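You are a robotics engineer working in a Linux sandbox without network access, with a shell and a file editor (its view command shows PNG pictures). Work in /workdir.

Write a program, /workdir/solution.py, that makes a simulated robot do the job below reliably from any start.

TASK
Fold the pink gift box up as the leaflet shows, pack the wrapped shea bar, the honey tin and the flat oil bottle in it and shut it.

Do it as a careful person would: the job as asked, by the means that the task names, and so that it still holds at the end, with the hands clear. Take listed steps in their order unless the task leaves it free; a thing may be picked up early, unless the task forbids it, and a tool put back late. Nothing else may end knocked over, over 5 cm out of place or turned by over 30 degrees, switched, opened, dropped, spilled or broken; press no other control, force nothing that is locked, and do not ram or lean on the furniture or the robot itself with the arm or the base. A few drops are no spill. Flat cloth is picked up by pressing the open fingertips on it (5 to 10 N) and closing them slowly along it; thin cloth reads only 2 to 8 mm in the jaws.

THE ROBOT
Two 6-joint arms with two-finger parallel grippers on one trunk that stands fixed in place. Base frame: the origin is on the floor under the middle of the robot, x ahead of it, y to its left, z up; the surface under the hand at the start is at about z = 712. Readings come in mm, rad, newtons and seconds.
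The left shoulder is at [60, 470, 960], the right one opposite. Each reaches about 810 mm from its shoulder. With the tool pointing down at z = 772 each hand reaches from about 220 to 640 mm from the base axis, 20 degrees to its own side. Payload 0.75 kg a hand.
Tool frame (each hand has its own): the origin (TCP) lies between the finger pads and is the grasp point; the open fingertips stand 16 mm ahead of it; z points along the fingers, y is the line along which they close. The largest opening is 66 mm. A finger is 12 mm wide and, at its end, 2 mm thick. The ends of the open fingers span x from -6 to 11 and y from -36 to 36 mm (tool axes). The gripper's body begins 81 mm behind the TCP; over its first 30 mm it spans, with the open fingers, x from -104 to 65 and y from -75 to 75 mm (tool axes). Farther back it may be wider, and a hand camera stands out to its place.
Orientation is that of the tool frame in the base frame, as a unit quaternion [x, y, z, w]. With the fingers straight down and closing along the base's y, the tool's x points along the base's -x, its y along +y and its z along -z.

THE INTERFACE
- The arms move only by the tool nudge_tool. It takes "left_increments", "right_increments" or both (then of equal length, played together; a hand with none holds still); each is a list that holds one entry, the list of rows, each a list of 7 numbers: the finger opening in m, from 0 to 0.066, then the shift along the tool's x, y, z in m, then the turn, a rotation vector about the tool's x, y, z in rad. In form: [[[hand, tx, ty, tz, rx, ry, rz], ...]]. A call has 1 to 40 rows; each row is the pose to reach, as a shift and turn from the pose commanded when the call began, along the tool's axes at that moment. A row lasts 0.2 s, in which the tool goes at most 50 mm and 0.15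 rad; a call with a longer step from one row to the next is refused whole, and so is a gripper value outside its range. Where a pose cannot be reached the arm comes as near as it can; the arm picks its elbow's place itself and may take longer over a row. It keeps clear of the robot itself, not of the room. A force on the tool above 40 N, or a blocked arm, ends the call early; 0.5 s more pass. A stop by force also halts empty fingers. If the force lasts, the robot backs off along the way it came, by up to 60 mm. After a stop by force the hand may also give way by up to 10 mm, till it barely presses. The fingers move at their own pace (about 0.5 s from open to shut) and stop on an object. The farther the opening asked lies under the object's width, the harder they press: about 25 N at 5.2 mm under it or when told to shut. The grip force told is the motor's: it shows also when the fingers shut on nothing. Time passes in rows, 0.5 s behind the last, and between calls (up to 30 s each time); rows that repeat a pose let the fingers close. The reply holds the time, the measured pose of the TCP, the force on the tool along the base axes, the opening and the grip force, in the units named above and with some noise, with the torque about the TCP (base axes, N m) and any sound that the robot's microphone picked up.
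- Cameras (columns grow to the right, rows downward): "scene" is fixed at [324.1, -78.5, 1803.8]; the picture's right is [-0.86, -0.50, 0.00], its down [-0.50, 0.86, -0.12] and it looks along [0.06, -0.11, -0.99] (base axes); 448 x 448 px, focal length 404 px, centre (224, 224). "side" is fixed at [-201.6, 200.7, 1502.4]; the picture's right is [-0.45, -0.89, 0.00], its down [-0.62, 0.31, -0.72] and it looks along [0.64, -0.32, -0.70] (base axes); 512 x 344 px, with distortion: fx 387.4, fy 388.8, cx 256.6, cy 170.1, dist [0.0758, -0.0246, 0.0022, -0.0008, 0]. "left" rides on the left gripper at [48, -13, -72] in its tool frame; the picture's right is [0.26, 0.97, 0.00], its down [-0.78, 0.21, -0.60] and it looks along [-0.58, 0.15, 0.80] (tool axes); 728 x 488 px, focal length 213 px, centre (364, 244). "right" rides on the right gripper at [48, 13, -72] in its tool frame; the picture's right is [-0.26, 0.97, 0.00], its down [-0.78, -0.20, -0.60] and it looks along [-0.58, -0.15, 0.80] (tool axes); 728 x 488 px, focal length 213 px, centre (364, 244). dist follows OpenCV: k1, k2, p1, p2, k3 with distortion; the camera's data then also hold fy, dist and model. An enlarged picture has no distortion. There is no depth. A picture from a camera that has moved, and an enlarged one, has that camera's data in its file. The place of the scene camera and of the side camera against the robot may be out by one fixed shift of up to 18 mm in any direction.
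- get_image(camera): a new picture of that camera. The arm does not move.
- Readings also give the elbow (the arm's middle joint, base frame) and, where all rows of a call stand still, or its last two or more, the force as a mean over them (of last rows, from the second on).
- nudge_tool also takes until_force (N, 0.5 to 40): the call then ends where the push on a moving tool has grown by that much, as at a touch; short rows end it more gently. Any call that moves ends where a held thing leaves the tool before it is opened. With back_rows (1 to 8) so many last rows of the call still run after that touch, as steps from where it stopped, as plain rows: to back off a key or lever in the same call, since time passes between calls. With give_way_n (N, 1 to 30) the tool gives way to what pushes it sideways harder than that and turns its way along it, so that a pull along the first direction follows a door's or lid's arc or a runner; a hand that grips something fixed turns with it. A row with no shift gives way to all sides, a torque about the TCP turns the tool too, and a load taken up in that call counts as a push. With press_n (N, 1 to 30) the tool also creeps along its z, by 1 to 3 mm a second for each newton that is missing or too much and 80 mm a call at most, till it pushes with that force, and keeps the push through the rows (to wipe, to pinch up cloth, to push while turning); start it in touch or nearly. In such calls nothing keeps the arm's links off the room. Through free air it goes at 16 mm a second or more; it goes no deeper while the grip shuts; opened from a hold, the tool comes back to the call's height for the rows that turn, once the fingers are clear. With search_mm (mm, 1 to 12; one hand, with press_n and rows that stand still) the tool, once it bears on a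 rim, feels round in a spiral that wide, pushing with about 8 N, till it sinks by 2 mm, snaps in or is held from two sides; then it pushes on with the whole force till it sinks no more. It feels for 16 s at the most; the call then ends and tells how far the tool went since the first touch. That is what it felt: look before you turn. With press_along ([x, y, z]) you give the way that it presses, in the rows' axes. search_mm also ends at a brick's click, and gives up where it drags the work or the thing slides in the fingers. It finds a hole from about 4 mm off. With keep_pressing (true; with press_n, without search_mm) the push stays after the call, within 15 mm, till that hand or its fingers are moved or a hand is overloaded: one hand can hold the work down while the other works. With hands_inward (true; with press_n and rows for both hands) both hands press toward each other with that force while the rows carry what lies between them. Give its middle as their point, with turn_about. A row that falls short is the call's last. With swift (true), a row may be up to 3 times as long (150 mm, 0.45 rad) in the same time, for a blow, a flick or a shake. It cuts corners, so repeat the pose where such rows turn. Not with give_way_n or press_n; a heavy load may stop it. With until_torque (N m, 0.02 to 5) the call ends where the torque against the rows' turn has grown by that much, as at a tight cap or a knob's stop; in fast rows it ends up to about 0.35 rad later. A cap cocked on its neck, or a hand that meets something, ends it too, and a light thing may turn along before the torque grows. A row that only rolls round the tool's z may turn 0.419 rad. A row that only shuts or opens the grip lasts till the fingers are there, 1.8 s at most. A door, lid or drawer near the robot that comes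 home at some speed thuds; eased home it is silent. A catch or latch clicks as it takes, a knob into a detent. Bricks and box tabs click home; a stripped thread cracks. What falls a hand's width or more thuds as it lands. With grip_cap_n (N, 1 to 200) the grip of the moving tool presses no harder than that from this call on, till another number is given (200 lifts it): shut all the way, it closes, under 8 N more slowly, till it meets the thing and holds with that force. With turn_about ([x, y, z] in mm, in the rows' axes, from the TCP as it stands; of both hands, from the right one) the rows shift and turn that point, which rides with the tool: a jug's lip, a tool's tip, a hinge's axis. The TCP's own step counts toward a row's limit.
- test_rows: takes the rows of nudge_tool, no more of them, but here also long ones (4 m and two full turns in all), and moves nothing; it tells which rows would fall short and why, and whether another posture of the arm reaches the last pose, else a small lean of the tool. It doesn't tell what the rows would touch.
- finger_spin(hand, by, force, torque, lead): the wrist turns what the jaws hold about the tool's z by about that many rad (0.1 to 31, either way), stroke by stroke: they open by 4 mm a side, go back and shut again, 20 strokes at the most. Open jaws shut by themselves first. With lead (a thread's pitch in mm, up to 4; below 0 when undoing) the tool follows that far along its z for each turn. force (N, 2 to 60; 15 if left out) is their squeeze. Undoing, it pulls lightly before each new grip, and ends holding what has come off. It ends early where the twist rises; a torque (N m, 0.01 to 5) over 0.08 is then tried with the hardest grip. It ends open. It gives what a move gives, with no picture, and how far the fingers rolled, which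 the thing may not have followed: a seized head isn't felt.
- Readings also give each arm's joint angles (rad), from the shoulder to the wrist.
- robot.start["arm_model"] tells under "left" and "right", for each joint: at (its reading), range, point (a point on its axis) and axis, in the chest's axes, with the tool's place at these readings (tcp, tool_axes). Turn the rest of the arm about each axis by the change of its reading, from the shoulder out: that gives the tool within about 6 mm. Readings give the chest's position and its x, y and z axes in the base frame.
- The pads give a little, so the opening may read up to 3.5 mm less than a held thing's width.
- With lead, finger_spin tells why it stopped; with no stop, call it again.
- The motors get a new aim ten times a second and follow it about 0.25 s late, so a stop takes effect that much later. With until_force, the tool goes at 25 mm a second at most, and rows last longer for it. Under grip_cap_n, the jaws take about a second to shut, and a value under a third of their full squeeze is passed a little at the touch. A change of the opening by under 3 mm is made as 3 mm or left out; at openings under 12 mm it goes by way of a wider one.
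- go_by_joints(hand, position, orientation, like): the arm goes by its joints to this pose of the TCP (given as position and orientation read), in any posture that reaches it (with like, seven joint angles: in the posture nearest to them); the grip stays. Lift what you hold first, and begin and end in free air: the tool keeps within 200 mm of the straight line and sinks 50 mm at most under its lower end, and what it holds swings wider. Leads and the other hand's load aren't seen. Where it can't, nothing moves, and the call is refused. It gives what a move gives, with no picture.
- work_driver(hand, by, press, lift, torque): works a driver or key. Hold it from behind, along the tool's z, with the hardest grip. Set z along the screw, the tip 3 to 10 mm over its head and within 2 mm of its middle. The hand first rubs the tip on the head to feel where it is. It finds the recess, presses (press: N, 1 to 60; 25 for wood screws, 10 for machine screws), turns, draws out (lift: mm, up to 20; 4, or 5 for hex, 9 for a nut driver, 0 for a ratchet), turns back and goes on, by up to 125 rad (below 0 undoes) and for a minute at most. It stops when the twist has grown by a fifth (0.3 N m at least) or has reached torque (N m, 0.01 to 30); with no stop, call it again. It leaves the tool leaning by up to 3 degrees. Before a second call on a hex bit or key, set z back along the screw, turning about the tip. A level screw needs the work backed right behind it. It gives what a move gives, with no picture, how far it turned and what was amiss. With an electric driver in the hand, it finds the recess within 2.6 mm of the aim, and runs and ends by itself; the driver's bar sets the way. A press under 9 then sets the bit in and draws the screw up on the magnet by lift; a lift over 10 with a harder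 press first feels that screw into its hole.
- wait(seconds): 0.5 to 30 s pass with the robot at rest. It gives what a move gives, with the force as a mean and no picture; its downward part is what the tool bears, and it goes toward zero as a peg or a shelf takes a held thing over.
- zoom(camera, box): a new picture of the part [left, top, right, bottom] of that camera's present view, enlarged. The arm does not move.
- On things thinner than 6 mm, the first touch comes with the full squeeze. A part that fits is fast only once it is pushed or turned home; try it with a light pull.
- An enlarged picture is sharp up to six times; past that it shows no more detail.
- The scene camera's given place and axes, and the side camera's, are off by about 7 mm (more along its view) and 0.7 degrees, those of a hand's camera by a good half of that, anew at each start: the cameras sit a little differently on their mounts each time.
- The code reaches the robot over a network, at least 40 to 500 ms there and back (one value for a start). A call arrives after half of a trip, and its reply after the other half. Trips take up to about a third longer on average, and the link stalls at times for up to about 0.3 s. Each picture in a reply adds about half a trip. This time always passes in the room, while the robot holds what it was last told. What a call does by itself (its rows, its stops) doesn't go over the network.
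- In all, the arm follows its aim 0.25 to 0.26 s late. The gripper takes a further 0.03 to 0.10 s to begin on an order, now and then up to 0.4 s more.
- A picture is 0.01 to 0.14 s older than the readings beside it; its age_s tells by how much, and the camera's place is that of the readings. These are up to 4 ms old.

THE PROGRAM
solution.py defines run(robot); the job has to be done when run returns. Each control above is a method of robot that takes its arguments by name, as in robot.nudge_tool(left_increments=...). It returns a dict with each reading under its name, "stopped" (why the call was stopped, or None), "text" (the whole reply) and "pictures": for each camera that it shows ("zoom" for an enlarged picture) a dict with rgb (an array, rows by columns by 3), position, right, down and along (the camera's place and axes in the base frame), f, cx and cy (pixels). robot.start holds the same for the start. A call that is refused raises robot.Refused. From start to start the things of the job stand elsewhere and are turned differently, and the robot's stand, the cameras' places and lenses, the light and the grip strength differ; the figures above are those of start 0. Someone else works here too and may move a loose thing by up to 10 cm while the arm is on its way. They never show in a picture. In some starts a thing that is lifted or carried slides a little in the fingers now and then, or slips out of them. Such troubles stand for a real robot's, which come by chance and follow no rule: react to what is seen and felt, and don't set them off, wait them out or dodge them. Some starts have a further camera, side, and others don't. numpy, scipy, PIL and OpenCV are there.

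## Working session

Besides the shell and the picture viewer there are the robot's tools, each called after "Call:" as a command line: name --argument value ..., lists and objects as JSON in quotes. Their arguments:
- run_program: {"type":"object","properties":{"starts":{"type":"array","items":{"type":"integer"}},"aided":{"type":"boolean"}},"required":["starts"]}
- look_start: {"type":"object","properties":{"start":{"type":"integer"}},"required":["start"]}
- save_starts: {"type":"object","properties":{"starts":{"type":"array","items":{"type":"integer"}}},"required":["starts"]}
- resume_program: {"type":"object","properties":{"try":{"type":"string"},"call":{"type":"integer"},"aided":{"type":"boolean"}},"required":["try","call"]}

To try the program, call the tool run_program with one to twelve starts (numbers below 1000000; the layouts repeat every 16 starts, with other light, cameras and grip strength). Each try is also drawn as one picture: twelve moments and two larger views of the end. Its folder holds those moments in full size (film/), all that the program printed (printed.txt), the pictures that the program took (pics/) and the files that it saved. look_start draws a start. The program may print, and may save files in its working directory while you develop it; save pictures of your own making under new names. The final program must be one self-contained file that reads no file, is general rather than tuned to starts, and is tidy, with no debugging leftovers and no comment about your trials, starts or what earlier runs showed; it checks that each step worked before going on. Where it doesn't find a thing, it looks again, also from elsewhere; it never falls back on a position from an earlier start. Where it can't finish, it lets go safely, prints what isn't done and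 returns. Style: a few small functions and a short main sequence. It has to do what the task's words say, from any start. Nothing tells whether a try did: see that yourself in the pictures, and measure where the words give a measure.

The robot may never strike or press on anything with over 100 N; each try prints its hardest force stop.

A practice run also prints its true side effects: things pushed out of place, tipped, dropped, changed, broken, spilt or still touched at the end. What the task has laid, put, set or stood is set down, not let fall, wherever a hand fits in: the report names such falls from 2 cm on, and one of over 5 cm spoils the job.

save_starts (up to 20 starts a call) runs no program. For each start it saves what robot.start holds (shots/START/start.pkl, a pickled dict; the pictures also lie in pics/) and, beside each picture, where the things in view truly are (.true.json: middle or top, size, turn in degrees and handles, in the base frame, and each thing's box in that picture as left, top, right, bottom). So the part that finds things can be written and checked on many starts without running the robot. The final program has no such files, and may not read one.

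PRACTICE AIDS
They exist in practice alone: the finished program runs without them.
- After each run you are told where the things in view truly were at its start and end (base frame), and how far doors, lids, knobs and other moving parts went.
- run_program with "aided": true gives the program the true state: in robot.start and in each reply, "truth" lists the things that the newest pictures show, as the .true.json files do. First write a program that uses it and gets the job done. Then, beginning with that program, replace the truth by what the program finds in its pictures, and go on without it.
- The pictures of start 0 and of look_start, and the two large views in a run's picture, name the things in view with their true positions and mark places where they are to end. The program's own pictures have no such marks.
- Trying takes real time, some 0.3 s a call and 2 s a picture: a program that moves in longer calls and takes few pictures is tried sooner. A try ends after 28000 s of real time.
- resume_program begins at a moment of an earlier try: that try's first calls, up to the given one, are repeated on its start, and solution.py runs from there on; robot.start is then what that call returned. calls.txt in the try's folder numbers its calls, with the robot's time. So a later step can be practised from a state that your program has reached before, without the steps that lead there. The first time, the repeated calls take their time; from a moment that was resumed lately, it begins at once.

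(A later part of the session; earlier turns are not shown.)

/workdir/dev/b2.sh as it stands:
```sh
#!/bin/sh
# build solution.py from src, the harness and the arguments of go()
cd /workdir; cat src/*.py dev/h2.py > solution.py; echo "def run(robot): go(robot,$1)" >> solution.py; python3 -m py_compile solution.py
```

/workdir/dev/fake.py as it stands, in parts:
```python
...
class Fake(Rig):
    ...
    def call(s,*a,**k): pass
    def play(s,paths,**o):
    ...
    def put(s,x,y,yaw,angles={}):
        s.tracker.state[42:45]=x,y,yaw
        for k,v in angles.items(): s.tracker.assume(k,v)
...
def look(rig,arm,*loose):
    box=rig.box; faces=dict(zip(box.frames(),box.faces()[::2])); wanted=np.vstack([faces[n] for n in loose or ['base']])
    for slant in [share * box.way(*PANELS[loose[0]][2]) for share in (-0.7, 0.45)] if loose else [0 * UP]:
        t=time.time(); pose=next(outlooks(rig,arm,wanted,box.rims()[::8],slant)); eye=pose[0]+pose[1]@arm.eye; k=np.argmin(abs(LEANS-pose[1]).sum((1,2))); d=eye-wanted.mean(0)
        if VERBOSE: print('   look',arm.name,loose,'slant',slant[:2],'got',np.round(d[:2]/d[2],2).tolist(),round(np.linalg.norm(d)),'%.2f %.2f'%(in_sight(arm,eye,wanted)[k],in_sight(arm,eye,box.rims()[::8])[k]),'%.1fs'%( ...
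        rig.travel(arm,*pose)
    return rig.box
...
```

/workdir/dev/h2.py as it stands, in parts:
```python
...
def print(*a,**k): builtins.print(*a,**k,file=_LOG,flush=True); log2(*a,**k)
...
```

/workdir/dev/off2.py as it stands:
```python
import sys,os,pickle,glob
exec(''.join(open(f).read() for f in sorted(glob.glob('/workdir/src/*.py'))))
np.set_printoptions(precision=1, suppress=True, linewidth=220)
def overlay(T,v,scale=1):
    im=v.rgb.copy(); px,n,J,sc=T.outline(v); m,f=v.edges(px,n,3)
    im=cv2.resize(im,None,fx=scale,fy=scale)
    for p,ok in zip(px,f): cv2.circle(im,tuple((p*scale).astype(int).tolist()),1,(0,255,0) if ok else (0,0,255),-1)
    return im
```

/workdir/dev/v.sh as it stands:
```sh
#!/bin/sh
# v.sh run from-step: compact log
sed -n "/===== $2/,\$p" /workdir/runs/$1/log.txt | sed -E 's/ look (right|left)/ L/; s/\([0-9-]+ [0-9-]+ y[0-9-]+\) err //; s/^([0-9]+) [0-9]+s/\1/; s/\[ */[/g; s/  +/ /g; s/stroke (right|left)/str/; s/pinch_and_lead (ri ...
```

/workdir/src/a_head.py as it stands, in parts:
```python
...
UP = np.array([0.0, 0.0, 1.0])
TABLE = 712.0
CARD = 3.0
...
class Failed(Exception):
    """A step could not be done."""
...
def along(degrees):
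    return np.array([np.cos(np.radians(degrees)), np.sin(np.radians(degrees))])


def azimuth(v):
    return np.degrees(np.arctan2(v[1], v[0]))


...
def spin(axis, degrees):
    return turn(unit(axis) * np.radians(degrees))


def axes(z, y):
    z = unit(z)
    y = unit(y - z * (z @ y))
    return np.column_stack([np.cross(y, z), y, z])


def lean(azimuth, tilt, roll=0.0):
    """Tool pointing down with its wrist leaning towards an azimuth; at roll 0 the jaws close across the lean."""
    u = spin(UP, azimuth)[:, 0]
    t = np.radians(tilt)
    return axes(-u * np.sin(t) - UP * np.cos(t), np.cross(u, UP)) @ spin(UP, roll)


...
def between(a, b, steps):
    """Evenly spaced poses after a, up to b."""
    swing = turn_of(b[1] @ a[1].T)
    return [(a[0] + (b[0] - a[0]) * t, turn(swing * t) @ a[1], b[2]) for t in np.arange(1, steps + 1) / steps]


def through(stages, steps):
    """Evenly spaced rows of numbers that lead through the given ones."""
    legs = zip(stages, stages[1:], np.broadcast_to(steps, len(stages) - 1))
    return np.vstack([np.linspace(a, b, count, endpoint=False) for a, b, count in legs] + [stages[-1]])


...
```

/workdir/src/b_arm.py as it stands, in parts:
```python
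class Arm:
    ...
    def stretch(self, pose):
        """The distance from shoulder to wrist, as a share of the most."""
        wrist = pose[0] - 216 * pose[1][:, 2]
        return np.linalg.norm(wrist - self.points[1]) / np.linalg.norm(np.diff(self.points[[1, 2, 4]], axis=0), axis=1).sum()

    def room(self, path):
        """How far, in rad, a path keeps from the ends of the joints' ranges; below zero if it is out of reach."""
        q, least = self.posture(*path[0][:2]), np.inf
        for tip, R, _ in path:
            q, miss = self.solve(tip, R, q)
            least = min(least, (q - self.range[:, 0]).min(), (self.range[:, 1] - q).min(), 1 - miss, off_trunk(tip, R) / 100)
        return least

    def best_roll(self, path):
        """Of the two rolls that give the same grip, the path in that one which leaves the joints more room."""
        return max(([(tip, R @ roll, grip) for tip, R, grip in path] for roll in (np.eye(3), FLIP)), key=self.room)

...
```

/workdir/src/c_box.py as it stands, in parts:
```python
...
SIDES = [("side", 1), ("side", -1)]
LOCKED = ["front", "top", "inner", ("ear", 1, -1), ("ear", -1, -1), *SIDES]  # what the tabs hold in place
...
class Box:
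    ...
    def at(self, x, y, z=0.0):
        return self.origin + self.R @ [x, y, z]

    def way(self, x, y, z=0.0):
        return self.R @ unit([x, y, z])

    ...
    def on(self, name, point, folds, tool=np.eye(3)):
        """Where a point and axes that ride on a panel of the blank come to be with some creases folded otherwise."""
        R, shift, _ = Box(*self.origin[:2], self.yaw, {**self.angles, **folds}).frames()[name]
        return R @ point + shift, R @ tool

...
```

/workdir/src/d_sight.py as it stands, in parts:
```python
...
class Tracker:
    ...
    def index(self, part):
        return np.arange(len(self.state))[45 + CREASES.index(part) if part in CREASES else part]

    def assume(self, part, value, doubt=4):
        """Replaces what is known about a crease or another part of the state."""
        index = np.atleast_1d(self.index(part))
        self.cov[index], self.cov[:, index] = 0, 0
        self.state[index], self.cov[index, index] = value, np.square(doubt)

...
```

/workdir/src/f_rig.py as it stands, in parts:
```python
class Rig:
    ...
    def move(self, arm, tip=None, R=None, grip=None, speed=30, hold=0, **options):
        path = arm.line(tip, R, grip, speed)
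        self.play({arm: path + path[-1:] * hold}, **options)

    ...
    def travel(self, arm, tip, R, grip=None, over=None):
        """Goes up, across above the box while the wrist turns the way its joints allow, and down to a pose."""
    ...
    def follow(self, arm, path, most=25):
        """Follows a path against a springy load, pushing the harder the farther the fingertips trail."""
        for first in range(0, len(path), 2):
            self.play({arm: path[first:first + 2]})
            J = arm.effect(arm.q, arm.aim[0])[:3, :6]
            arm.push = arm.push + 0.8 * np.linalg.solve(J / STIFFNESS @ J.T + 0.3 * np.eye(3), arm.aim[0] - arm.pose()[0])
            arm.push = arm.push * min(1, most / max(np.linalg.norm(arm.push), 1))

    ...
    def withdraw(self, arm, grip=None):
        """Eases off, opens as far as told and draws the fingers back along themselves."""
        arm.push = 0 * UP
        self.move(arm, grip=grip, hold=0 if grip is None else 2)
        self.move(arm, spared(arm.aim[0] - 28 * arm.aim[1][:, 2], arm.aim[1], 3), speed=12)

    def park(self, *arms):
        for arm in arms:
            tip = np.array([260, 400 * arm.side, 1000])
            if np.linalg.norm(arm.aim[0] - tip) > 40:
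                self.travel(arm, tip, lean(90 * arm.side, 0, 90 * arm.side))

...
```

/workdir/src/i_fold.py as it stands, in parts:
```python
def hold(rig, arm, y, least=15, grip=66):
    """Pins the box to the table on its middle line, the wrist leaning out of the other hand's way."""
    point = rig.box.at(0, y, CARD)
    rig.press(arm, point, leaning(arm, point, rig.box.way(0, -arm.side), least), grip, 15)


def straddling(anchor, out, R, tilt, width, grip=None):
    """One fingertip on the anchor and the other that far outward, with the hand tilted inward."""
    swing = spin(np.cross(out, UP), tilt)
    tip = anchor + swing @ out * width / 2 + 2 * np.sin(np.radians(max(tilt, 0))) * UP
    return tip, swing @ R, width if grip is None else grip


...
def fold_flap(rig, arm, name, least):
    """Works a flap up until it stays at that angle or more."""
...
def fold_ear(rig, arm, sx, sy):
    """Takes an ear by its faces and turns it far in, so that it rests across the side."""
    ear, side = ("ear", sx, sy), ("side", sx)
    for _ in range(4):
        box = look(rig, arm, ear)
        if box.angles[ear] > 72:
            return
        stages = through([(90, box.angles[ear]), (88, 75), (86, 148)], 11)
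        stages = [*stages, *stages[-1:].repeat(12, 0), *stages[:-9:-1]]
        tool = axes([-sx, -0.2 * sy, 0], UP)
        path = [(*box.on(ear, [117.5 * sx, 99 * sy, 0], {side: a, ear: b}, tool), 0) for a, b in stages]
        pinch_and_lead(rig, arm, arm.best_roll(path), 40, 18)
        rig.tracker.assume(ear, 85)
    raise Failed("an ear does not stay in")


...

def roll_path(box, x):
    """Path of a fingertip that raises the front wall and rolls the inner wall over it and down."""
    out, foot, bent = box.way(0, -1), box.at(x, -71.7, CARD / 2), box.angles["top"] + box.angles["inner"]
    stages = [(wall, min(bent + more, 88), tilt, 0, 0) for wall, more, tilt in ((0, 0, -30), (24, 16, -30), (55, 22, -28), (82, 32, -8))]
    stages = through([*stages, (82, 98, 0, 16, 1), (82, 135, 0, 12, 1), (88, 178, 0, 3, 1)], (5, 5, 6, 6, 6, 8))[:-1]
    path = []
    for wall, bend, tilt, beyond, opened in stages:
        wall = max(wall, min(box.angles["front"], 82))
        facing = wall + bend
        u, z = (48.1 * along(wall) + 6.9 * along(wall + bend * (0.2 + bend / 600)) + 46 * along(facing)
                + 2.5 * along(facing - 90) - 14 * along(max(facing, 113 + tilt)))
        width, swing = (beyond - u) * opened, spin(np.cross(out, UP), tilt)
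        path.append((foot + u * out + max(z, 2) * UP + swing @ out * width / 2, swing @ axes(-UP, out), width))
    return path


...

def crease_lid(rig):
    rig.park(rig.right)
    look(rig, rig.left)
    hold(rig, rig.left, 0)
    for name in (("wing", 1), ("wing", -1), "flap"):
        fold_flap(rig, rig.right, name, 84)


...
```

```bash
cd /workdir; python3 - <<'E'
import sys; sys.path.insert(0,'dev'); from ed import *
f='src/i_fold.py'
s=open(f).read()
a=s.index('def roll_path'); b=s.index('def crease_lid')
new='''def rolling(box, wall, bend, tilt, beyond, opened):
    """One fingertip on the inner wall as it rolls in; opened, the other stands that far beyond the front wall's foot."""
    out, facing = box.way(0, -1), wall + bend
    u, z = (48.1 * along(wall) + 6.9 * along(wall + bend * (0.2 + bend / 600)) + 46 * along(facing)
            + 2.5 * along(facing - 90) - 14 * along(max(facing, 113 + tilt)))
    width, swing = (beyond - u) * opened, spin(np.cross(out, UP), tilt)
    return box.at(-60, -71.7 - u, CARD / 2 + max(z, 2)) + swing @ out * width / 2, swing @ axes(-UP, out), width


def propping(box, wall):
    """Open jaws, the outer finger against the top of the front wall."""
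    u, z = 48.1 * along(wall) + 3 * along(wall - 90) - 14 * along(max(wall, 55))
    return straddling(box.at(-60, -71.7 - u, max(z, 3)), box.way(0, 1), axes(-UP, box.way(0, -1)), 35, 66)


def roll_path(box):
    """Path of a hand that raises the front wall, flat or half folded, and rolls the inner wall over it and down."""
    out, front, bent = box.way(0, -1), min(box.angles["front"], 82), box.angles["top"] + box.angles["inner"]
    down = [rolling(box, *stage) for stage in through([(82, 98, 0, 16, 1), (82, 135, 0, 12, 1), (88, 178, 0, 3, 1)], (6, 8))[:-1]]
    if front + bent > 115:
        path = [propping(box, wall) for wall in np.linspace(front - 8, 85, 10)]
        tip, R, grip = path[0]
        return [(tip - far * R[:, 2], R, grip) for far in (55, 40, 30, 20, 10, 0)] + path + between(path[-1], down[4], 8) + down[5:]
    stages = [(max(wall, front), min(bent + more, 88), tilt, 0, 0)
              for wall, more, tilt in ((0, 0, -30), (24, 16, -30), (55, 22, -28), (82, 32, -8))]
    path = [rolling(box, *stage) for stage in through([*stages, (82, 98, 0, 16, 1)], (5, 5, 6, 6))[:-1]]
    tip, R, grip = path[0]
    return [(tip + far * out + max(far - 10, 0) * UP, R, grip) for far in (20, 15, 10, 7, 4, 0)] + path + down


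def roll_front_in(rig, box):
    """With the left hand, rolls the inner wall over the ears and holds it lightly against the front wall."""
    arm = rig.left
    path = arm.best_roll(roll_path(box))
    rig.travel(arm, *path[0])
    rig.play({arm: path[:14]}, grip_cap_n=200)
    rig.follow(arm, path[14:-4])
    arm.push = -8 * UP
    rig.play({arm: [(box.at(-60, -68.3, 18), path[-1][1], 0)] * 4})
    arm.push = -3 * UP
    rig.play({arm: [arm.aim] * 4}, grip_cap_n=8)


def bear_down(rig, arm, top, force):
    arm.push = -force * UP
    rig.move(arm, top - force / 10 * UP, hold=2)
    rig.call("wait", seconds=2)


def press_tabs_home(rig, box):
    """Presses on the front wall's top, with the right hand until both tabs click into their slots, then with both."""
    left, right = rig.arms
    tops = {left: box.at(-60, -66, 54), right: box.at(50, -65, 54)}
    rig.withdraw(right)
    rig.move(right, box.at(30, 70, 85), grip=0)
    rig.travel(right, box.at(60, 10, 85), lean(azimuth(box.way(1, 1)), 30, 75), over=TABLE + 80)
    rig.move(right, tops[right] + 14 * UP)
    rig.move(right, tops[right], speed=5, hold=1)
    for force in (10, 18, 22, 25, 27, 27, 27):
        if not rig.clicks:
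            bear_down(rig, right, tops[right], force)
    if rig.clicks:
        bear_down(rig, right, tops[right], 18)
        rig.withdraw(left, 26)
        rig.move(left, tops[left] + 12 * UP, speed=10)
        rig.move(left, grip=0, hold=3)
        rig.move(left, tops[left], spin(UP, 0) @ left.aim[1], speed=5, hold=1)
        for force in (10, 18, 22):
            bear_down(rig, left, tops[left], force)
        rig.withdraw(left)
    rig.withdraw(right)
    rig.move(right, box.at(60, 10, 85))


def lock_front(rig):
    if not rig.clicks:
        if not rig.right.push.any():
            look(rig, rig.right, "front", "inner")
            hold(rig, rig.right, 190)
        if rig.box.angles["front"] < 12:
            fold_flap(rig, rig.left, "inner", 22)
        rig.park(rig.left)
        box = look(rig, rig.right)
        hold(rig, rig.right, 35, least=35, grip=12)
        roll_front_in(rig, box)
        press_tabs_home(rig, box)
        rig.park(rig.right)
    if not rig.clicks:
        raise Failed("the front wall's tabs have not taken")
    for name in LOCKED:
        rig.tracker.assume(name, 89)
    if look(rig, rig.left, "front").angles["front"] < 80:
        rig.clicks = 0
        raise Failed("the front wall does not stand")


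'''
s=s[:a]+new+s[b:]
s=s.replace("if box.angles[ear] > 72:","if box.angles[ear] > 77:").replace("(86, 148)], 11)","(86, 158)], 11)")
open(f,'w').write(s)
E
sed -i 's/spin(UP, 0) @ left.aim\[1\], speed=5/speed=5/' src/i_fold.py
cat dev/fake.py; python3 /tmp/t.py 362 -24 180
```

```text
exec(open('/workdir/dev/off2.py').read())
sys.path.insert(0,'/workdir/dev')
from lay import things
import time
class Bot:
    def __init__(s,n): s.start=pickle.load(open(f'/workdir/shots/{n}/start.pkl','rb'))
class Fake(Rig):
    def __init__(s,n=15):
        Rig.__init__(s,Bot(n)); s.reset()
        for a in s.arms: a.sure=True
    def reset(s): s.worst={}; s.gap=999
    def call(s,*a,**k): pass
    def play(s,paths,**o):
        for arm,path in paths.items():
            for pose in path:
                tip,R,_=pose
                q,miss=arm.solve(tip,R,arm.aim_q)
                body=tip+(BODY-TIP)@R.T
                r={'lo':(q-arm.range[:,0]).min(),'hi':(arm.range[:,1]-q).min(),'miss':1-miss,'trunk':off_trunk(tip,R)/100}
                k=min(r,key=r.get)
                if r[k]<s.worst.get(arm.name,(9,))[0]: s.worst[arm.name]=(float(round(r[k],2)),k,int(np.argmin(np.minimum(q-arm.range[:,0],arm.range[:,1]-q))),np.round(tip).tolist(),sys._getframe(1).f_code.co_name)
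                arm.commands([pose]); s.gap=min(s.gap,gap([pose],[s.other(arm).aim]))
            arm.aim=path[-1]; arm.q=arm.aim_q; arm.read=arm.chain(arm.q)[:2]; arm.width=arm.aim[2]
    def guarded(s,arm,path,rows=3): s.play({arm:path})
    def put(s,x,y,yaw,angles={}):
        s.tracker.state[42:45]=x,y,yaw
        for k,v in angles.items(): s.tracker.assume(k,v)
    def rep(s,name): print('%-16s gap %4.0f'%(name,s.gap),s.worst); s.reset()
def log2(*a): pass
def look(rig,arm,*loose):
    box=rig.box; faces=dict(zip(box.frames(),box.faces()[::2])); wanted=np.vstack([faces[n] for n in loose or ['base']])
    for slant in [share * box.way(*PANELS[loose[0]][2]) for share in (-0.7, 0.45)] if loose else [0 * UP]:
        t=time.time(); pose=next(outlooks(rig,arm,wanted,box.rims()[::8],slant)); eye=pose[0]+pose[1]@arm.eye; k=np.argmin(abs(LEANS-pose[1]).sum((1,2))); d=eye-wanted.mean(0)
        if VERBOSE: print('   look',arm.name,loose,'slant',slant[:2],'got',np.round(d[:2]/d[2],2).tolist(),round(np.linalg.norm(d)),'%.2f %.2f'%(in_sight(arm,eye,wanted)[k],in_sight(arm,eye,box.rims()[::8])[k]),'%.1fs'%(time.time()-t))
        rig.travel(arm,*pose)
    return rig.box
VERBOSE=os.environ.get('V')
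park             gap  137 {'left': (0.21, 'lo', 5, [260.0, 400.0, 1000.0], 'travel'), 'right': (0.21, 'lo', 5, [260.0, -400.0, 1000.0], 'travel')}
ears             gap   33 {'right': (0.08, 'hi', 1, [439.0, -63.0, 745.0], 'pinch_and_lead'), 'left': (-13.44, 'miss', 1, [439.0, 15.0, 745.0], 'pinch_and_lead')}
inner            gap  144 {'left': (0.09, 'hi', 1, [362.0, 103.0, 730.0], 'move')}
inner            gap  141 {'left': (0.08, 'hi', 1, [362.0, 100.0, 730.0], 'move')}
hold             gap  146 {'left': (0.2, 'hi', 1, [362.0, 96.0, 803.0], 'travel'), 'right': (0.22, 'lo', 4, [362.0, -214.0, 715.0], 'move')}
roll             gap   46 {'left': (0.16, 'hi', 1, [422.0, 44.0, 730.0], 'roll_front_in')}
tabs             gap   29 {'right': (0.09, 'lo', 4, [302.0, -34.0, 797.0], 'travel')}
hold             gap   79 {'right': (0.11, 'lo', 4, [302.0, -34.0, 803.0], 'travel'), 'left': (0.16, 'hi', 1, [422.0, 44.0, 730.0], 'move')}
('wing', 1)      gap   43 {'right': (0.02, 'trunk', 4, [266.0, -224.0, 767.0], 'travel')}
('wing', -1)     gap   43 {'right': (0.15, 'lo', 4, [423.0, -224.0, 726.0], 'close_over')}
flap             gap   54 {'right': (0.16, 'hi', 5, [401.0, -425.0, 1012.0], 'travel')}
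lift             gap   37 {'right': (0.18, 'hi', 4, [256.0, -40.0, 1003.0], 'travel')}
raise            gap   91 {'right': (0.22, 'hi', 4, [395.0, -295.0, 1041.0], 'travel'), 'left': (0.21, 'lo', 5, [260.0, 400.0, 1000.0], 'travel')}
shut             gap   36 {'right': (0.22, 'hi', 4, [395.0, -295.0, 1041.0], 'travel'), 'left': (0.21, 'lo', 5, [260.0, 400.0, 1000.0], 'travel')}
9.153814315795898
```

```bash
cd /workdir; cat > /tmp/e.py <<'E'
exec(open('/workdir/dev/fake.py').read())
g=Fake(); L,R=g.arms
for W in ((362,-24,180),(370,-32,180),(354,-16,180)):
  g.put(*W,dict.fromkeys(SIDES,82)); box=g.box
  for arm,sy in ((R,1),(L,-1)):
    for sx in (1,-1):
      ear,side=("ear",sx,sy),("side",sx); row=[]
      for top in (148,158):
        for ln in (0.2,0.1,0):
          tool=axes([-sx,-ln*sy,0],UP)
          path=[(*box.on(ear,[117.5*sx,99*sy,0],{side:a,ear:b},tool),0) for a,b in through([(90,0),(88,75),(86,top)],11)]
          p=arm.best_roll(path); row.append('%d/%.1f: %.2f s%.3f'%(top,ln,arm.room(p),max(arm.stretch(x) for x in p)))
      print(W,arm.name,sx,' | '.join(row))
E
python3 /tmp/e.py; grep -h "FE\|BE" runs/064_start{3,11}/log.txt | grep look | cut -c1-120 | head -24
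```

```text
(362, -24, 180) right 1 148/0.2: 0.20 s0.825 | 148/0.1: 0.20 s0.791 | 148/0.0: 0.20 s0.755 | 158/0.2: 0.20 s0.826 | 158/0.1: 0.20 s0.792 | 158/0.0: 0.20 s0.756
(362, -24, 180) right -1 148/0.2: 0.14 s0.945 | 148/0.1: 0.17 s0.936 | 148/0.0: 0.19 s0.926 | 158/0.2: 0.08 s0.965 | 158/0.1: 0.13 s0.950 | 158/0.0: 0.17 s0.935
(362, -24, 180) left 1 148/0.2: 0.20 s0.896 | 148/0.1: 0.20 s0.862 | 148/0.0: 0.20 s0.827 | 158/0.2: 0.20 s0.897 | 158/0.1: 0.20 s0.863 | 158/0.0: 0.20 s0.827
(362, -24, 180) left -1 148/0.2: -2.71 s1.008 | 148/0.1: -0.09 s0.996 | 148/0.0: -0.01 s0.985 | 158/0.2: -13.87 s1.027 | 158/0.1: -4.45 s1.010 | 158/0.0: -0.06 s0.993
(370, -32, 180) right 1 148/0.2: 0.27 s0.820 | 148/0.1: 0.28 s0.786 | 148/0.0: 0.28 s0.750 | 158/0.2: 0.27 s0.821 | 158/0.1: 0.28 s0.786 | 158/0.0: 0.28 s0.751
(370, -32, 180) right -1 148/0.2: 0.14 s0.944 | 148/0.1: 0.17 s0.935 | 148/0.0: 0.19 s0.926 | 158/0.2: 0.08 s0.964 | 158/0.1: 0.13 s0.949 | 158/0.0: 0.17 s0.935
(370, -32, 180) left 1 148/0.2: 0.20 s0.914 | 148/0.1: 0.28 s0.879 | 148/0.0: 0.28 s0.844 | 158/0.2: 0.20 s0.915 | 158/0.1: 0.28 s0.880 | 158/0.0: 0.28 s0.845
(370, -32, 180) left -1 148/0.2: -13.97 s1.026 | 148/0.1: -8.81 s1.015 | 148/0.0: -0.37 s1.004 | 158/0.2: -26.87 s1.045 | 158/0.1: -14.50 s1.029 | 158/0.0: -5.14 s1.012
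(354, -16, 180) right 1 148/0.2: 0.12 s0.831 | 148/0.1: 0.12 s0.796 | 148/0.0: 0.12 s0.761 | 158/0.2: 0.12 s0.832 | 158/0.1: 0.12 s0.797 | 158/0.0: 0.12 s0.762
(354, -16, 180) right -1 148/0.2: 0.13 s0.947 | 148/0.1: 0.17 s0.937 | 148/0.0: 0.19 s0.927 | 158/0.2: 0.07 s0.967 | 158/0.1: 0.13 s0.951 | 158/0.0: 0.17 s0.935
(354, -16, 180) left 1 148/0.2: 0.12 s0.879 | 148/0.1: 0.12 s0.844 | 148/0.0: 0.12 s0.809 | 158/0.2: 0.12 s0.880 | 158/0.1: 0.12 s0.845 | 158/0.0: 0.12 s0.810
(354, -16, 180) left -1 148/0.2: -0.04 s0.989 | 148/0.1: 0.03 s0.978 | 148/0.0: 0.07 s0.967 | 158/0.2: -5.62 s1.008 | 158/0.1: -0.05 s0.991 | 158/0.0: 0.04 s0.975
266 720s look right RBE (361 -20 y180) err [ 8.  -1.8] -0.2 RBE=0/-1
278 755s look right RBE (362 -21 y180) err [ 8.6 -2.3] -0.1 RBE=72/72
282 775s look right LBE (361 -20 y180) err [ 7.9 -1.3] 0.5 LBE=0/-0
294 813s look right LBE (363 -20 y180) err [ 8.3 -1.4] -0.7 LBE=72/73
309 853s look left RFE (362 -20 y181) err [ 7.2 -1.3] -0.5 RFE=0/-1
320 890s look left RFE (361 -20 y180) err [ 6.9 -1.3] 0.4 RFE=75/72
324 914s look left LFE (362 -20 y180) err [ 7.5 -1.2] 0.0 LFE=-0/-0
337 948s look left LFE (362 -20 y180) err [ 7.1 -1.3] 0.2 LFE=74/72
466 1195s look right FW IW (339 -22 y185) err [ 8.4 -2. ] -0.7 FW=53/51 WT=1/35 IW=103/71 LFE=73/80
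475 1234s look right (339 -21 y186) err [ 7.9 -1.4] -0.5 WT=1/35 IW=103/71 LFE=73/80
257 654s look right RBE (363 -23 y180) err [-6.5  0.9] -0.5 RBE=0/-1
269 688s look right RBE (364 -23 y180) err [-5.9  0.4] -0.4 RBE=69/72
280 714s look right RBE (363 -23 y180) err [-6.4 -0.5] -0.3 RBE=72/76
284 732s look right LBE (363 -22 y180) err [-6.7  0.2] 0.1 LBE=0/-1
296 768s look right LBE (364 -23 y180) err [-5.4 -0.1] -0.1 LBE=70/73
311 806s look left RFE (364 -22 y180) err [-5.5  0.1] -0.0 RFE=0/-1
323 848s look left RFE (364 -23 y180) err [-6.5  0.6] -0.1 RFE=75/72
327 871s look left LFE (365 -23 y180) err [-5.4  0.8] -0.5 LFE=-1/-1
340 902s look left LFE (364 -23 y179) err [-6.1  0.5] -0.5 LFE=74/72
565 1356s look right FW IW (374 -12 y179) err [-8.1  0.6] 0.3 FW=40/33 WT=-2/28 IW=83/57 RFE=75/68
```

```bash
cd /workdir; sed -i 's/(86, 158)\], 11)/(86, 157)], 11)/; s/tool = axes(\[-sx, -0.2 \* sy, 0\], UP)/tool = axes([-sx, -0.1 * sy, 0], UP)/' src/i_fold.py; dev/b2.sh "frm=('064_start11',236),step=4,until=9,tries=3"
```

```text
(no output)
```

Call:
resume_program --try "064_start11" --call 236 --aided true

```text
start 11: the program ran to its end; ended at 1430 s after 361 calls; force stops 0; side effects: none; picture: runs/067_start11/film.png
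truly, at the start (base frame, mm): pink gift box middle [337.0, -211.0, 713.0], turned -33.0 degrees; wrapped shea bar middle [250.0, 22.0, 722.0], turned 174.0 degrees; pink gift box inside top [338.0, -210.0, 715.0], turned -33.0 degrees; honey tin middle [364.0, 112.0, 722.0], turned 56.0 degrees; flat oil bottle middle [506.0, 66.0, 721.0], turned 43.0 degrees; pink gift box back wall middle [389.0, -131.0, 713.0], turned to -0.0 degrees (shut 90.0, open 0.0); pink gift box right back ear middle [482.0, -191.0, 713.0], turned to 0.0 degrees (shut 90.0, open 0.0); pink gift box right side middle [430.0, -271.0, 713.0], turned to 0.0 degrees (shut 90.0, open 0.0); pink gift box left back ear middle [296.0, -71.0, 713.0], turned to 0.0 degrees (shut 90.0, open 0.0); pink gift box left side middle [244.0, -151.0, 713.0], turned to 0.0 degrees (shut 90.0, open 0.0); pink gift box lid middle [438.0, -55.0, 713.0], turned to 0.0 degrees (shut 90.0, open 0.0); pink gift box front wall middle [285.0, -291.0, 713.0], turned to -0.0 degrees (shut 90.0, open 0.0); blue dish middle [346.0, 220.0, 719.0], turned 0.0 degrees; pink gift box right lid wing middle [524.0, -107.0, 713.0], turned to 0.0 degrees (shut 90.0, open 0.0); pink gift box left lid wing middle [356.0, 2.0, 713.0], turned to 0.0 degrees (shut 90.0, open 0.0); pink gift box wall top middle [270.0, -314.0, 713.0], turned to -0.0 degrees (shut 90.0, open 0.0)
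truly, at the end (base frame, mm): pink gift box middle [426.0, -69.0, 713.0], turned -116.0 degrees; wrapped shea bar middle [507.0, 259.0, 722.0], turned -116.0 degrees; pink gift box inside top [428.0, -70.0, 715.0], turned -116.0 degrees; honey tin middle [506.0, 180.0, 722.0], turned -166.0 degrees; flat oil bottle middle [569.0, 119.0, 721.0], turned 55.0 degrees; beeswax candle middle [246.0, 335.0, 732.0], turned 0.0 degrees; red candle cup middle [246.0, 415.0, 727.0], turned 0.0 degrees; white bowl middle [406.0, 350.0, 744.0], turned 0.0 degrees; copper spoon middle [246.0, 558.0, 720.0], turned 90.0 degrees; warmer base middle [396.0, 540.0, 722.0], turned -90.0 degrees; blue dish middle [346.0, 220.0, 719.0], turned 0.0 degrees; pink gift box right side middle [386.0, -149.0, 737.0], turned to 82.4 degrees (shut 90.0, open 0.0); leaflet middle [528.0, -619.0, 845.0], turned 180.0 degrees; pink gift box right back ear middle [462.0, -158.0, 741.0], turned to 82.3 degrees (shut 90.0, open 0.0); pink gift box right front ear middle [336.0, -92.0, 741.0], turned to 85.7 degrees (shut 90.0, open 0.0)
truly, parts that move: pink gift box back wall turns from 90 (shut) to 0 (open) degrees: -0 at the start, -0.9 to 3.1 on the way, 0 at the end; pink gift box right back ear turns from 90 (shut) to 0 (open) degrees: 0 at the start, -12.6 to 134.3 on the way, 82.3 at the end; pink gift box right side turns from 90 (shut) to 0 (open) degrees: 0 at the start, 0 to 140.6 on the way, 82.4 at the end; pink gift box left back ear turns from 90 (shut) to 0 (open) degrees: 0 at the start, -6.9 to 135.1 on the way, 82.8 at the end; pink gift box left side turns from 90 (shut) to 0 (open) degrees: 0 at the start, 0 to 139.5 on the way, 81.6 at the end; pink gift box lid turns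 from 90 (shut) to 0 (open) degrees: 0 at the start, -0.2 to 0.7 on the way, 0 at the end; pink gift box front wall turns from 90 (shut) to 0 (open) degrees: -0 at the start, -1.1 to 90.8 on the way, 51.6 at the end; pink gift box right lid wing turns from 90 (shut) to 0 (open) degrees: 0 at the start, 0 to 1 on the way, 0.9 at the end
```

```bash
cd /workdir; dev/v.sh 067_start11 4 200
```

```text
===== 4 fold_ears call 236 579s real 254s (391 -104 714 y-180 t0) LS=81 RS=82 LFE=-1 RFE=-1 LBE=-1 RBE=-1
240 L [-6.1 0.1] 0.6; 242 pinch 66 56 ; 248 L [-5.9 0.1] 0.6; 251 L [-5.5 -0.6] 0.5; 253 hold left -150 ; 257 L RBE [-5.3 0.3] 0.3 RBE=0/-1; 261 pinch 40 18 ; 269 L RBE [-6. 0.4] -0.3 RBE=81/83; 273 L LBE [-6.5 1.1] 0.1 LBE=0/-1; 278 pinch 40 18 ; 285 L LBE [-5.8 0.1] 0.1 LBE=81/84; 293 L [-7.1 1. ] 0.2; 295 hold right 190 ; 300 L RFE [-6.3 -0.2] 0.2 RFE=0/-1; 304 pinch 40 18 ; 312 L RFE [-6.2 0.7] 0.1 RFE=87/86; 316 L LFE [-5.1 0.8] -0.2 LFE=-1/-1; 322 pinch 40 18 ; 330 L LFE [-5.1 -0. ] -0.0 LFE=89/86; 
===== 5 lock_front call 334 885s real 417s (372 -23 714 y180 t0) LS=80 RS=81 LFE=86 RFE=86 LBE=84 RBE=83 FW=1
334 L IW [-4.9 0.5] 0.2 IW=-2/0; 338 str IW 0 ; 347 L IW [-5.9 1. ] -0.3 IW=3/6; 351 str IW 3 ; 360 L IW [-5.7 1.5] -0.2 IW=10/9; 364 str IW 9 ; 373 L IW [-4.8 -0.4] 0.7 IW=12/13; 377 str IW 11 ; 386 L IW [-5. 1.3] 0.4 IW=20/17; 390 str IW 18 ; 399 L IW [-5.1 0.7] 0.4 IW=27/23; 404 L [-7. -0.1] 0.5; 408 hold right 35 ; 412 roll_front_in (376 -24 713 y179 t0) LS=86 RS=86 LFE=91 RFE=91 LBE=84 RBE=83 FW=90 WT=32 IW=116; 428 press_tabs_home (378 -29 714 y179 t0) LS=88 RS=88 LFE=90 RFE=90 LBE=83 RBE=83 FW=90 WT=61 IW=119; 
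Trouble locking the front wall the front wall's tabs have not taken
460 L FW IW [-6.8 2.2] -0.0 FW=60/52 WT=-2/34 IW=106/75; 466 hold right 190 ; 471 L [-7.4 0.7] 0.1 FW=59/52 WT=-2/34 IW=107/75; 475 hold right 35 ; 479 roll_front_in (379 -28 713 y178 t0) LS=88 RS=88 LFE=90 RFE=90 LBE=83 RBE=83 FW=90 WT=60 IW=119; 491 press_tabs_home (391 -78 736 y-154 t12) LS=88 RS=88 LFE=90 RFE=90 LBE=83 RBE=83 FW=90 WT=60 IW=119; 
Trouble locking the front wall stopped in row 11 (left hand): the held thing left the tool; the commanded pose is now the measured 
 fit 530 False 39/279 in 4.40 ar 0.16 s 3
 fit 530 False 56/347 in 0.08 ar 0.29 s 9
 fit 534 False 34/265 in 0.91 ar 0.18 s 4
 fit 534 False 39/239 in 2.86 ar 0.03 s 5
525 L FW IW [-8. -0.2] 0.0 FW=53/51 WT=-2/32 IW=105/73; 540 hold right 190 ; 544 L [-7.5 0.7] 0.7 WT=-2/32 IW=105/73; 549 hold right 35 ; 554 roll_front_in (422 -66 714 y-116 t0) LS=92 RS=91 LFE=116 RFE=105 LBE=83 RBE=82 FW=67 WT=17 IW=103 LW=1 RW=1; 566 press_tabs_home (425 -67 714 y-116 t0) LS=89 RS=89 LFE=88 RFE=88 LBE=83 RBE=82 FW=55 WT=28 IW=92 LW=1 RW=1; 
Trouble locking the front wall the front wall's tabs have not taken
GAVE UP; 
===== end call 597 1430s real 714s (426 -69 713 y-116 t0) LS=82 RS=82 LFE=86 RFE=86 LBE=83 RBE=82 FW=52 WT=23 IW=75 LW=1 RW=1
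```

```bash
cd /workdir; awk '$1>=412 && $1<=512' runs/067_start11/log2.txt | cut -c1-170 | sed -E 's/  +/ /g; s/\/press_tabs_home|\/lock_front|\/roll_front_in//' | grep -v "park\|let_go\|look\|view_of\|fit\|press/\|touch" | head -75
```

```text
413 L 1037s travel [ -59.2 -187. 18.9] e [ 0.8 -0.4 -0.8] F [-3 2 2] w 0.4 0N 
414 L 1041s roll_front_in [ -60.7 -128.2 63.3] e [-0.7 -5.3 -3.1] F [ 0 2 -2] w 0.0 0N (377 -24 713 y179 t0) FW=27 WT=13 IW=43
415 L 1042s follow [ -62.3 -110.8 74.5] e [-2.3 -5.1 -1.3] F [-4 6 2] w 0.2 0N FW=41 IW=44
416 L 1043s follow [-62.5 -91.6 80.8] e [-2.5 -1.9 0.2] F [-3 5 3] w 0.2 0N FW=55
417 L 1044s follow [-62.7 -74. 82.6] e [-2.7 1.3 1. ] F [-2 4 2] w 0.2 0N FW=67
418 L 1045s follow [-62.5 -61.6 82.3] e [-2.5 -0.5 2.3] F [-3 5 3] w 0.2 0N RS=80 LFE=86 RFE=87 FW=76
419 L 1046s follow [-59.2 -50.2 77.9] e [0.8 3.2 2.7] F [-3 5 3] w 4.4 0N LFE=89 RFE=89 FW=88 WT=12 IW=43
420 L 1047s follow [-58.6 -50.5 72.1] e [1.4 4.6 3.8] F [-3 5 5] w 16.1 0N LFE=92 RFE=92 FW=91 WT=14 IW=48
421 L 1048s follow [-58.4 -55.8 63.6] e [1.6 5.3 2.4] F [-2 2 4] w 34.1 0N LFE=90 RFE=89 FW=89 WT=17 IW=64
422 L 1049s follow [-58.2 -63.9 54.9] e [1.8 1. 0.8] F [-3 3 5] w 45.1 0N LFE=89 FW=86 IW=84
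423 L 1050s follow [-58.4 -62.1 48.7] e [1.6 2.2 1.9] F [-4 4 7] w 42.2 1N LS=81 RS=81 FW=87 WT=15 IW=95
424 L 1051s follow [-58.4 -61.9 40.4] e [1.6 2.6 0.7] F [ 1 -2 6] w 39.6 1N LS=83 RS=83 LFE=90 RFE=90 FW=89 IW=109
425 L 1052s follow [-58.5 -61.7 37.8] e [1.5 3.2 4.5] F [ 0 0 11] w 36.7 0N FW=90 WT=16 IW=112
426 L 1054s follow [-58.3 -60. 34.3] e [1.7 5.3 6.7] F [-2 -2 15] w 30.8 2N LS=84 RS=84 FW=89 WT=21 IW=113
427 L 1055s roll_front_in [-58.3 -62.1 33. ] e [ 1.7 6.2 15. ] F [-3 3 28] w 20.2 33N (376 -24 713 y179 t0) LS=85 RS=85 FW=90 WT=29 IW=118
428 L 1056s roll_front_in [-59. -61.7 31.9] e [ 1. 6.6 13.9] F [-3 1 4] w 20.9 7N LS=86 RS=86 LFE=91 RFE=91 WT=32 IW=116
412 1056s roll_front_in (376 -24 713 y179 t0) LS=86 RS=86 LFE=91 RFE=91 LBE=84 RBE=83 FW=90 WT=32 IW=116
429 R 1057s withdraw [-1.5 36. 9.9] e [-1.5 1. 2.4] F [ 1 1 -2] w 12.1 0N (378 -25 713 y179 t0) LFE=90 RFE=90 WT=31 IW=118
430 R 1058s withdraw [-0.9 51.7 31.9] e [-0.9 0.7 1.5] F [ 2 1 -2] w 12.1 0N (377 -25 714 y179 t0) WT=28 IW=122
431 R 1060s press_tabs_home [29.1 70.3 84.7] e [-0.9 0.3 -0.3] F [ 2 1 -3] w 0.0 0N (378 -27 713 y179 t0) IW=124
432 R 1064s travel [60.1 9.7 84.4] e [ 0.1 -0.3 -0.6] F [-1 -3 1] w 0.0 0N LS=87 RS=87 WT=27 IW=125
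433 R 1065s press_tabs_home [ 49.5 -62.9 68.3] e [-0.5 2.1 0.3] F [-1 -4 0] w 0.0 0N (378 -27 713 y178 t0)
434 R 1066s press_tabs_home [ 48.4 -66.9 59.4] e [-1.6 -1.9 5.4] F [-2 -6 7] w 0.0 0N (378 -26 714 y178 t0) BW=-1
435 R 1068s bear_down [ 48.4 -67. 58.7] e [-1.6 -2. 5.7] F [ 1 1 18] w 0.0 0N WT=28 BW=0
437 R 1072s bear_down [ 48.4 -66.6 58.6] e [-1.6 -1.6 6.4] F [ 2 3 26] w 0.0 0N WT=30
439 R 1076s bear_down [ 48.4 -66.2 58.7] e [-1.6 -1.2 6.9] F [ 0 2 28] w 0.0 0N WT=32 IW=124
441 R 1080s bear_down [ 48.8 -65. 57.9] e [-1.2 -0. 6.4] F [ 1 0 30] w 0.0 0N WT=42 IW=122
443 R 1085s bear_down [ 50.5 -40.7 23. ] e [ 0.5 24.3 -28.3] F [ 4 2 15] w 0.0 26N (377 -27 714 y178 t0) LS=88 RS=88 LBE=83 WT=61 IW=118
445 R 1089s bear_down [ 50.4 -40.5 22.2] e [ 0.4 24.5 -29.1] F [ 4 2 14] w 0.0 25N 
447 R 1093s bear_down [ 50.3 -40.1 21.9] e [ 0.3 24.9 -29.4] F [ 4 3 14] w 0.0 26N (377 -28 714 y178 t0)
449 R 1096s withdraw [ 51.2 -64.3 49.4] e [ 1.2 0.7 -1.9] F [ 0 -2 -2] w 0.0 26N (372 -24 717 y174 t2) IW=119
450 R 1098s withdraw [ 60.5 -54.7 75.7] e [0.6 0.4 0.2] F [ 2 4 -2] w 0.0 26N (378 -28 714 y179 t0)
451 R 1099s press_tabs_home [60.1 9.8 84.1] e [ 0.1 -0.2 -0.9] F [ 2 4 -2] w 0.0 26N (378 -29 714 y179 t0)
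428 1098s press_tabs_home (378 -29 714 y179 t0) LS=88 RS=88 LFE=90 RFE=90 LBE=83 RBE=83 FW=90 WT=61 IW=119
468 R 1151s travel/press [ 1.3 190.1 28. ] e [1.3 0.1 0. ] F [0 1 0] w 65.6 0N 
466 1154s hold right 190 
472 R 1155s withdraw/travel [ -2.2 187.9 8.6] e [-2.2 -2.1 3. ] F [ 1 1 -2] w 65.6 0N 
473 R 1156s withdraw/travel [ 0.1 197. 33.2] e [ 0.1 -0.2 0.5] F [ 2 1 -3] w 65.6 0N 
476 R 1168s travel/press [ 0.3 35.4 27.6] e [ 0.3 0.4 -0.4] F [-2 -1 2] w 12.1 0N 
475 1171s hold right 35 
480 L 1178s travel [ -59.8 -102.5 87.4] e [ 0.2 -1.7 -1.7] F [-2 1 1] w 66.0 0N 
481 L 1181s roll_front_in [-62.8 -59.7 50.1] e [-2.8 -4.6 -2.6] F [-4 5 1] w 66.0 0N FW=64 IW=74
482 L 1182s follow [-63. -56.5 51.1] e [-3. -5.9 -2.7] F [-5 5 1] w 66.0 0N LFE=87 FW=70 WT=33 IW=73
483 L 1183s follow [-62.3 -56.4 49.4] e [-2.3 -2.3 -1.7] F [-3 6 0] w 41.4 1N LFE=89 RFE=89 FW=87 WT=32 IW=72
484 L 1184s follow [-60.6 -57. 49.4] e [-0.6 0.5 0.9] F [-3 5 0] w 41.1 1N LFE=88 RFE=88 FW=84
485 L 1185s follow [-60.1 -58.1 48.8] e [-0.1 2.8 3. ] F [-3 5 2] w 41.1 1N FW=82 WT=33 IW=74
486 L 1186s follow [-60.1 -58.2 49.5] e [-0.1 6.2 6.3] F [-2 5 4] w 41.1 0N FW=83 WT=32 IW=78
487 L 1188s follow [-57.7 -60.7 37.3] e [2.3 4.2 1. ] F [ 2 -3 4] w 37.6 2N LS=85 RS=85 LFE=89 RFE=89 FW=86 WT=34 IW=95
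488 L 1190s follow [-55.3 -65. 26.4] e [ 4.7 -0. -3.9] F [-2 0 3] w 31.9 1N LS=87 RS=87 FW=88 WT=46 IW=105
489 L 1190s follow [-56. -64.7 25.7] e [ 4. 0.5 -2. ] F [-4 3 3] w 31.9 1N WT=47 IW=104
490 L 1192s roll_front_in [-57.4 -66.6 23.7] e [2.6 1.7 5.7] F [-4 3 18] w 7.9 33N (379 -28 713 y178 t0) LS=88 RS=88 LFE=90 RFE=90 FW=91 WT=59 IW=121
491 L 1193s roll_front_in [-57.5 -66.8 21.3] e [2.5 1.5 3.3] F [-4 3 -2] w 8.8 6N FW=90 WT=60 IW=119
479 1193s roll_front_in (379 -28 713 y178 t0) LS=88 RS=88 LFE=90 RFE=90 LBE=83 RBE=83 FW=90 WT=60 IW=119
492 R 1194s withdraw [-1.2 33.8 9.2] e [-1.2 -1.2 1.6] F [ 1 0 -1] w 12.1 0N (380 -29 714 y178 t0)
493 R 1195s withdraw [-0.9 50.6 31.5] e [-0.9 -0.5 0.9] F [ 3 2 -4] w 12.1 0N (381 -29 714 y178 t0)
494 R 1196s press_tabs_home [27.7 69.9 83.7] e [-2.3 -0.1 -1.3] F [ 3 1 -2] w 0.0 6N 
495 R 1200s travel [61.4 8.2 85.7] e [ 1.4 -1.8 0.7] F [-2 -2 1] w 0.0 6N (382 -29 714 y178 t0)
496 R 1202s press_tabs_home [ 51.8 -65.1 66.1] e [ 1.8 -0.1 -1.9] F [-3 -4 1] w 0.0 5N (382 -29 715 y178 t0)
497 R 1203s press_tabs_home [ 52.1 -69.5 55.9] e [ 2.1 -4.5 1.9] F [-1 -3 1] w 0.0 6N (383 -29 715 y178 t1)
498 R 1204s bear_down [ 52.2 -68.4 54.5] e [ 2.2 -3.4 1.5] F [ 3 4 12] w 0.0 8N (383 -30 715 y178 t1)
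500 R 1208s bear_down [ 52.4 -68. 54.3] e [ 2.4 -3. 2.1] F [ 3 6 20] w 0.0 8N 
502 R 1212s bear_down [ 52.6 -67.7 54.1] e [ 2.6 -2.7 2.3] F [ 2 6 22] w 0.0 8N (382 -30 715 y179 t1) WT=61
504 R 1216s bear_down [ 52.8 -67.3 54. ] e [ 2.8 -2.3 2.5] F [ 2 7 25] w 0.0 8N (382 -30 714 y179 t1)
506 R 1220s bear_down [ 52.9 -67.1 53.8] e [ 2.9 -2.1 2.5] F [ 2 7 29] w 0.0 8N (382 -31 714 y179 t0)
508 R 1224s bear_down [ 53. -66.8 53.7] e [ 3. -1.8 2.4] F [ 3 7 29] w 0.0 8N IW=118
510 R 1227s bear_down [ 53.6 -66.4 53.7] e [ 3.6 -1.4 2.4] F [ 2 6 29] w 0.0 8N 
512 R 1231s withdraw [ 52.1 -68.4 56.3] e [ 2.1 -3.4 5. ] F [-1 -3 -1] w 0.0 8N (381 -30 715 y178 t1) IW=119
491 1234s press_tabs_home (391 -78 736 y-154 t12) LS=88 RS=88 LFE=90 RFE=90 LBE=83 RBE=83 FW=90 WT=60 IW=119
```

```bash
cd /workdir; for r in 064_start11 064_start3 064_start6 062_start15; do echo $r; grep "follow/roll\|roll_front_in/" runs/$r/log2.txt | head -15 | tail -9 | cut -c1-170 | sed -E 's/  +/ /g; s/ L [0-9]+s [a-z_\/]+//'; done
```

```text
064_start11
456 [-56.3 -59.4 81. ] e [-2.3 0.6 1.9] F [-3 5 3] w 0.0 0N LFE=86 RFE=86 FW=78 IW=47
457 [-54.1 -50.4 77.5] e [-0.1 2.4 3.2] F [-2 6 5] w 4.0 0N LFE=90 RFE=90 FW=87 WT=11 IW=46
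458 [-52.8 -50.6 71.8] e [1.2 4.4 4.1] F [-2 5 5] w 16.7 0N LS=75 RS=76 LFE=96 RFE=96 FW=91 WT=12 IW=51
459 [-52.3 -55.7 65.6] e [1.7 5.4 4.6] F [-3 3 7] w 34.3 1N LS=76 LFE=97 RFE=97 FW=90 WT=16 IW=61
460 [-52.7 -57.6 62.4] e [1.3 7.3 8.3] F [-4 3 12] w 44.4 0N LS=77 RS=77 LFE=101 RFE=100 FW=93 WT=13 IW=67
461 [-52.6 -56.3 58.8] e [ 1.4 8. 12. ] F [ 0 -3 18] w 41.8 1N LS=78 RS=78 LFE=100 FW=92 WT=11 IW=74
462 [-52.5 -56. 52.1] e [ 1.5 8.5 12.4] F [-1 -5 22] w 39.4 2N LS=80 RS=80 LFE=99 RFE=98 WT=10 IW=87
463 [-52.5 -55. 48.3] e [ 1.5 9.8 15. ] F [-1 -5 28] w 35.9 2N LS=82 RS=81 LFE=98 RFE=97 FW=91 IW=94
464 [-51.8 -62.9 25.8] e [ 2.2 2.4 -1.9] F [ 0 -7 21] w 31.9 5N LS=85 RS=85 LFE=90 RFE=90 FW=89 WT=30 IW=115
064_start3
440 [-54.9 -62.4 83. ] e [-0.9 -0. 2.1] F [-2 4 3] w 0.0 15N RS=74 LFE=84 RFE=84 FW=74
441 [-52.9 -52.1 78.9] e [1.1 2.2 2.7] F [-2 4 3] w 3.8 0N LFE=88 RFE=88 FW=84
442 [-52.4 -51. 73.4] e [1.6 4.4 4.3] F [-2 3 5] w 16.8 0N LS=75 RS=75 LFE=93 RFE=92 FW=88 IW=54
443 [-52.2 -54.7 65.7] e [1.8 6.4 4.3] F [-1 0 7] w 34.2 1N LS=76 RS=76 LFE=96 RFE=96 FW=90 WT=15 IW=62
444 [-52.3 -59.6 60.9] e [1.7 5.3 6.8] F [-2 2 10] w 44.7 0N LS=77 RS=77 LFE=95 RFE=95 WT=11 IW=75
445 [-52.2 -60.1 53. ] e [1.8 4.3 6.2] F [ 1 -4 12] w 42.0 2N LS=80 RS=80 LFE=92 RFE=92 FW=88 IW=89
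446 [-51.4 -65.2 34.9] e [ 2.6 -0.7 -4.8] F [ 2 -6 8] w 40.3 2N LS=84 RS=84 LFE=90 RFE=90 FW=90 WT=15 IW=118
447 [-51.5 -64.2 32.3] e [ 2.5 0.6 -1. ] F [ 0 -3 12] w 36.0 2N LS=85 RS=85 WT=19 IW=119
448 [-52.2 -62.6 28.1] e [1.8 2.6 0.4] F [ 0 -4 10] w 31.0 2N WT=24
064_start6
392 [-56.1 -56.9 79.4] e [-2.1 1.3 1.9] F [-2 6 3] w 0.0 0N LFE=85 RFE=85 FW=75
393 [-55. -49.1 75.7] e [-1. 2.5 3. ] F [-2 6 4] w 4.0 0N LFE=87 RFE=87 FW=82 IW=58
394 [-54.1 -50.9 71.8] e [-0.1 3.6 5.2] F [-2 5 5] w 16.4 1N LS=75 RS=76 LFE=90 RFE=89 FW=86 WT=12 IW=60
395 [-53.6 -56.4 64.7] e [0.4 4.6 4.1] F [0 3 7] w 34.6 1N LS=76 RS=77 LFE=93 RFE=91 FW=87 IW=70
396 [-53.8 -59. 60.6] e [0.2 5.9 6.5] F [ 0 -1 8] w 44.8 1N LS=77 RS=78 LFE=95 RFE=93 FW=89 WT=11 IW=76
397 [-53.7 -59.9 53. ] e [0.3 4.5 6.2] F [ 1 -3 13] w 42.2 2N LS=80 RS=80 LFE=92 RFE=89 FW=87 IW=90
398 [-51.5 -64.9 35.5] e [ 2.5 -0.3 -4.2] F [ 5 -7 7] w 40.4 3N LS=84 RS=84 LFE=90 RFE=90 FW=90 WT=16 IW=115
399 [-51.4 -64.7 33.1] e [ 2.6 0.1 -0.1] F [-1 -1 11] w 36.2 2N (365 -23 713 y179 t0) WT=20 IW=117
400 [-51. -63.7 28.4] e [3. 1.6 0.7] F [-1 -4 11] w 30.4 3N LS=85 RS=85 WT=27 IW=118
062_start15
416 [-54.3 -62.2 82.3] e [-0.3 -0. 1.5] F [-3 5 3] w 0.0 0N RS=79 LFE=87 RFE=87 FW=79
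417 [-52.9 -52. 78. ] e [1.1 2.1 2. ] F [-2 6 4] w 3.9 0N LFE=91 RFE=91 FW=90 WT=18 IW=28
418 [-52.9 -50.9 73.3] e [1.1 4.5 4.4] F [-3 5 6] w 15.6 0N LFE=96 RFE=97 FW=92 WT=22 IW=33
419 [-52.8 -55.4 64.9] e [1.2 5.8 3.5] F [-4 3 6] w 33.9 0N LFE=97 RFE=95 FW=91 WT=28 IW=44
420 [-52.9 -61.8 54.1] e [1.1 3.1 0. ] F [-5 2 6] w 45.2 1N LS=80 RS=80 LFE=90 RFE=89 FW=86 WT=27 IW=71
421 [-53.1 -60.5 48.3] e [0.9 3.9 1.5] F [ 0 -2 6] w 42.5 1N LS=81 RS=81 FW=88 WT=24 IW=84
422 [-52.9 -61.3 42.9] e [1.1 3.3 3.2] F [ 0 -4 9] w 40.2 2N LS=82 RS=82 LFE=89 FW=89 WT=21 IW=97
423 [-52.9 -61.2 39.5] e [1.1 3.6 6.2] F [-2 -3 13] w 36.3 2N LS=83 RS=83 WT=23 IW=102
424 [-53. -59.4 34.8] e [1. 5.9 7.2] F [ 1 -7 16] w 30.4 2N LS=84 RS=84 WT=27 IW=106
```

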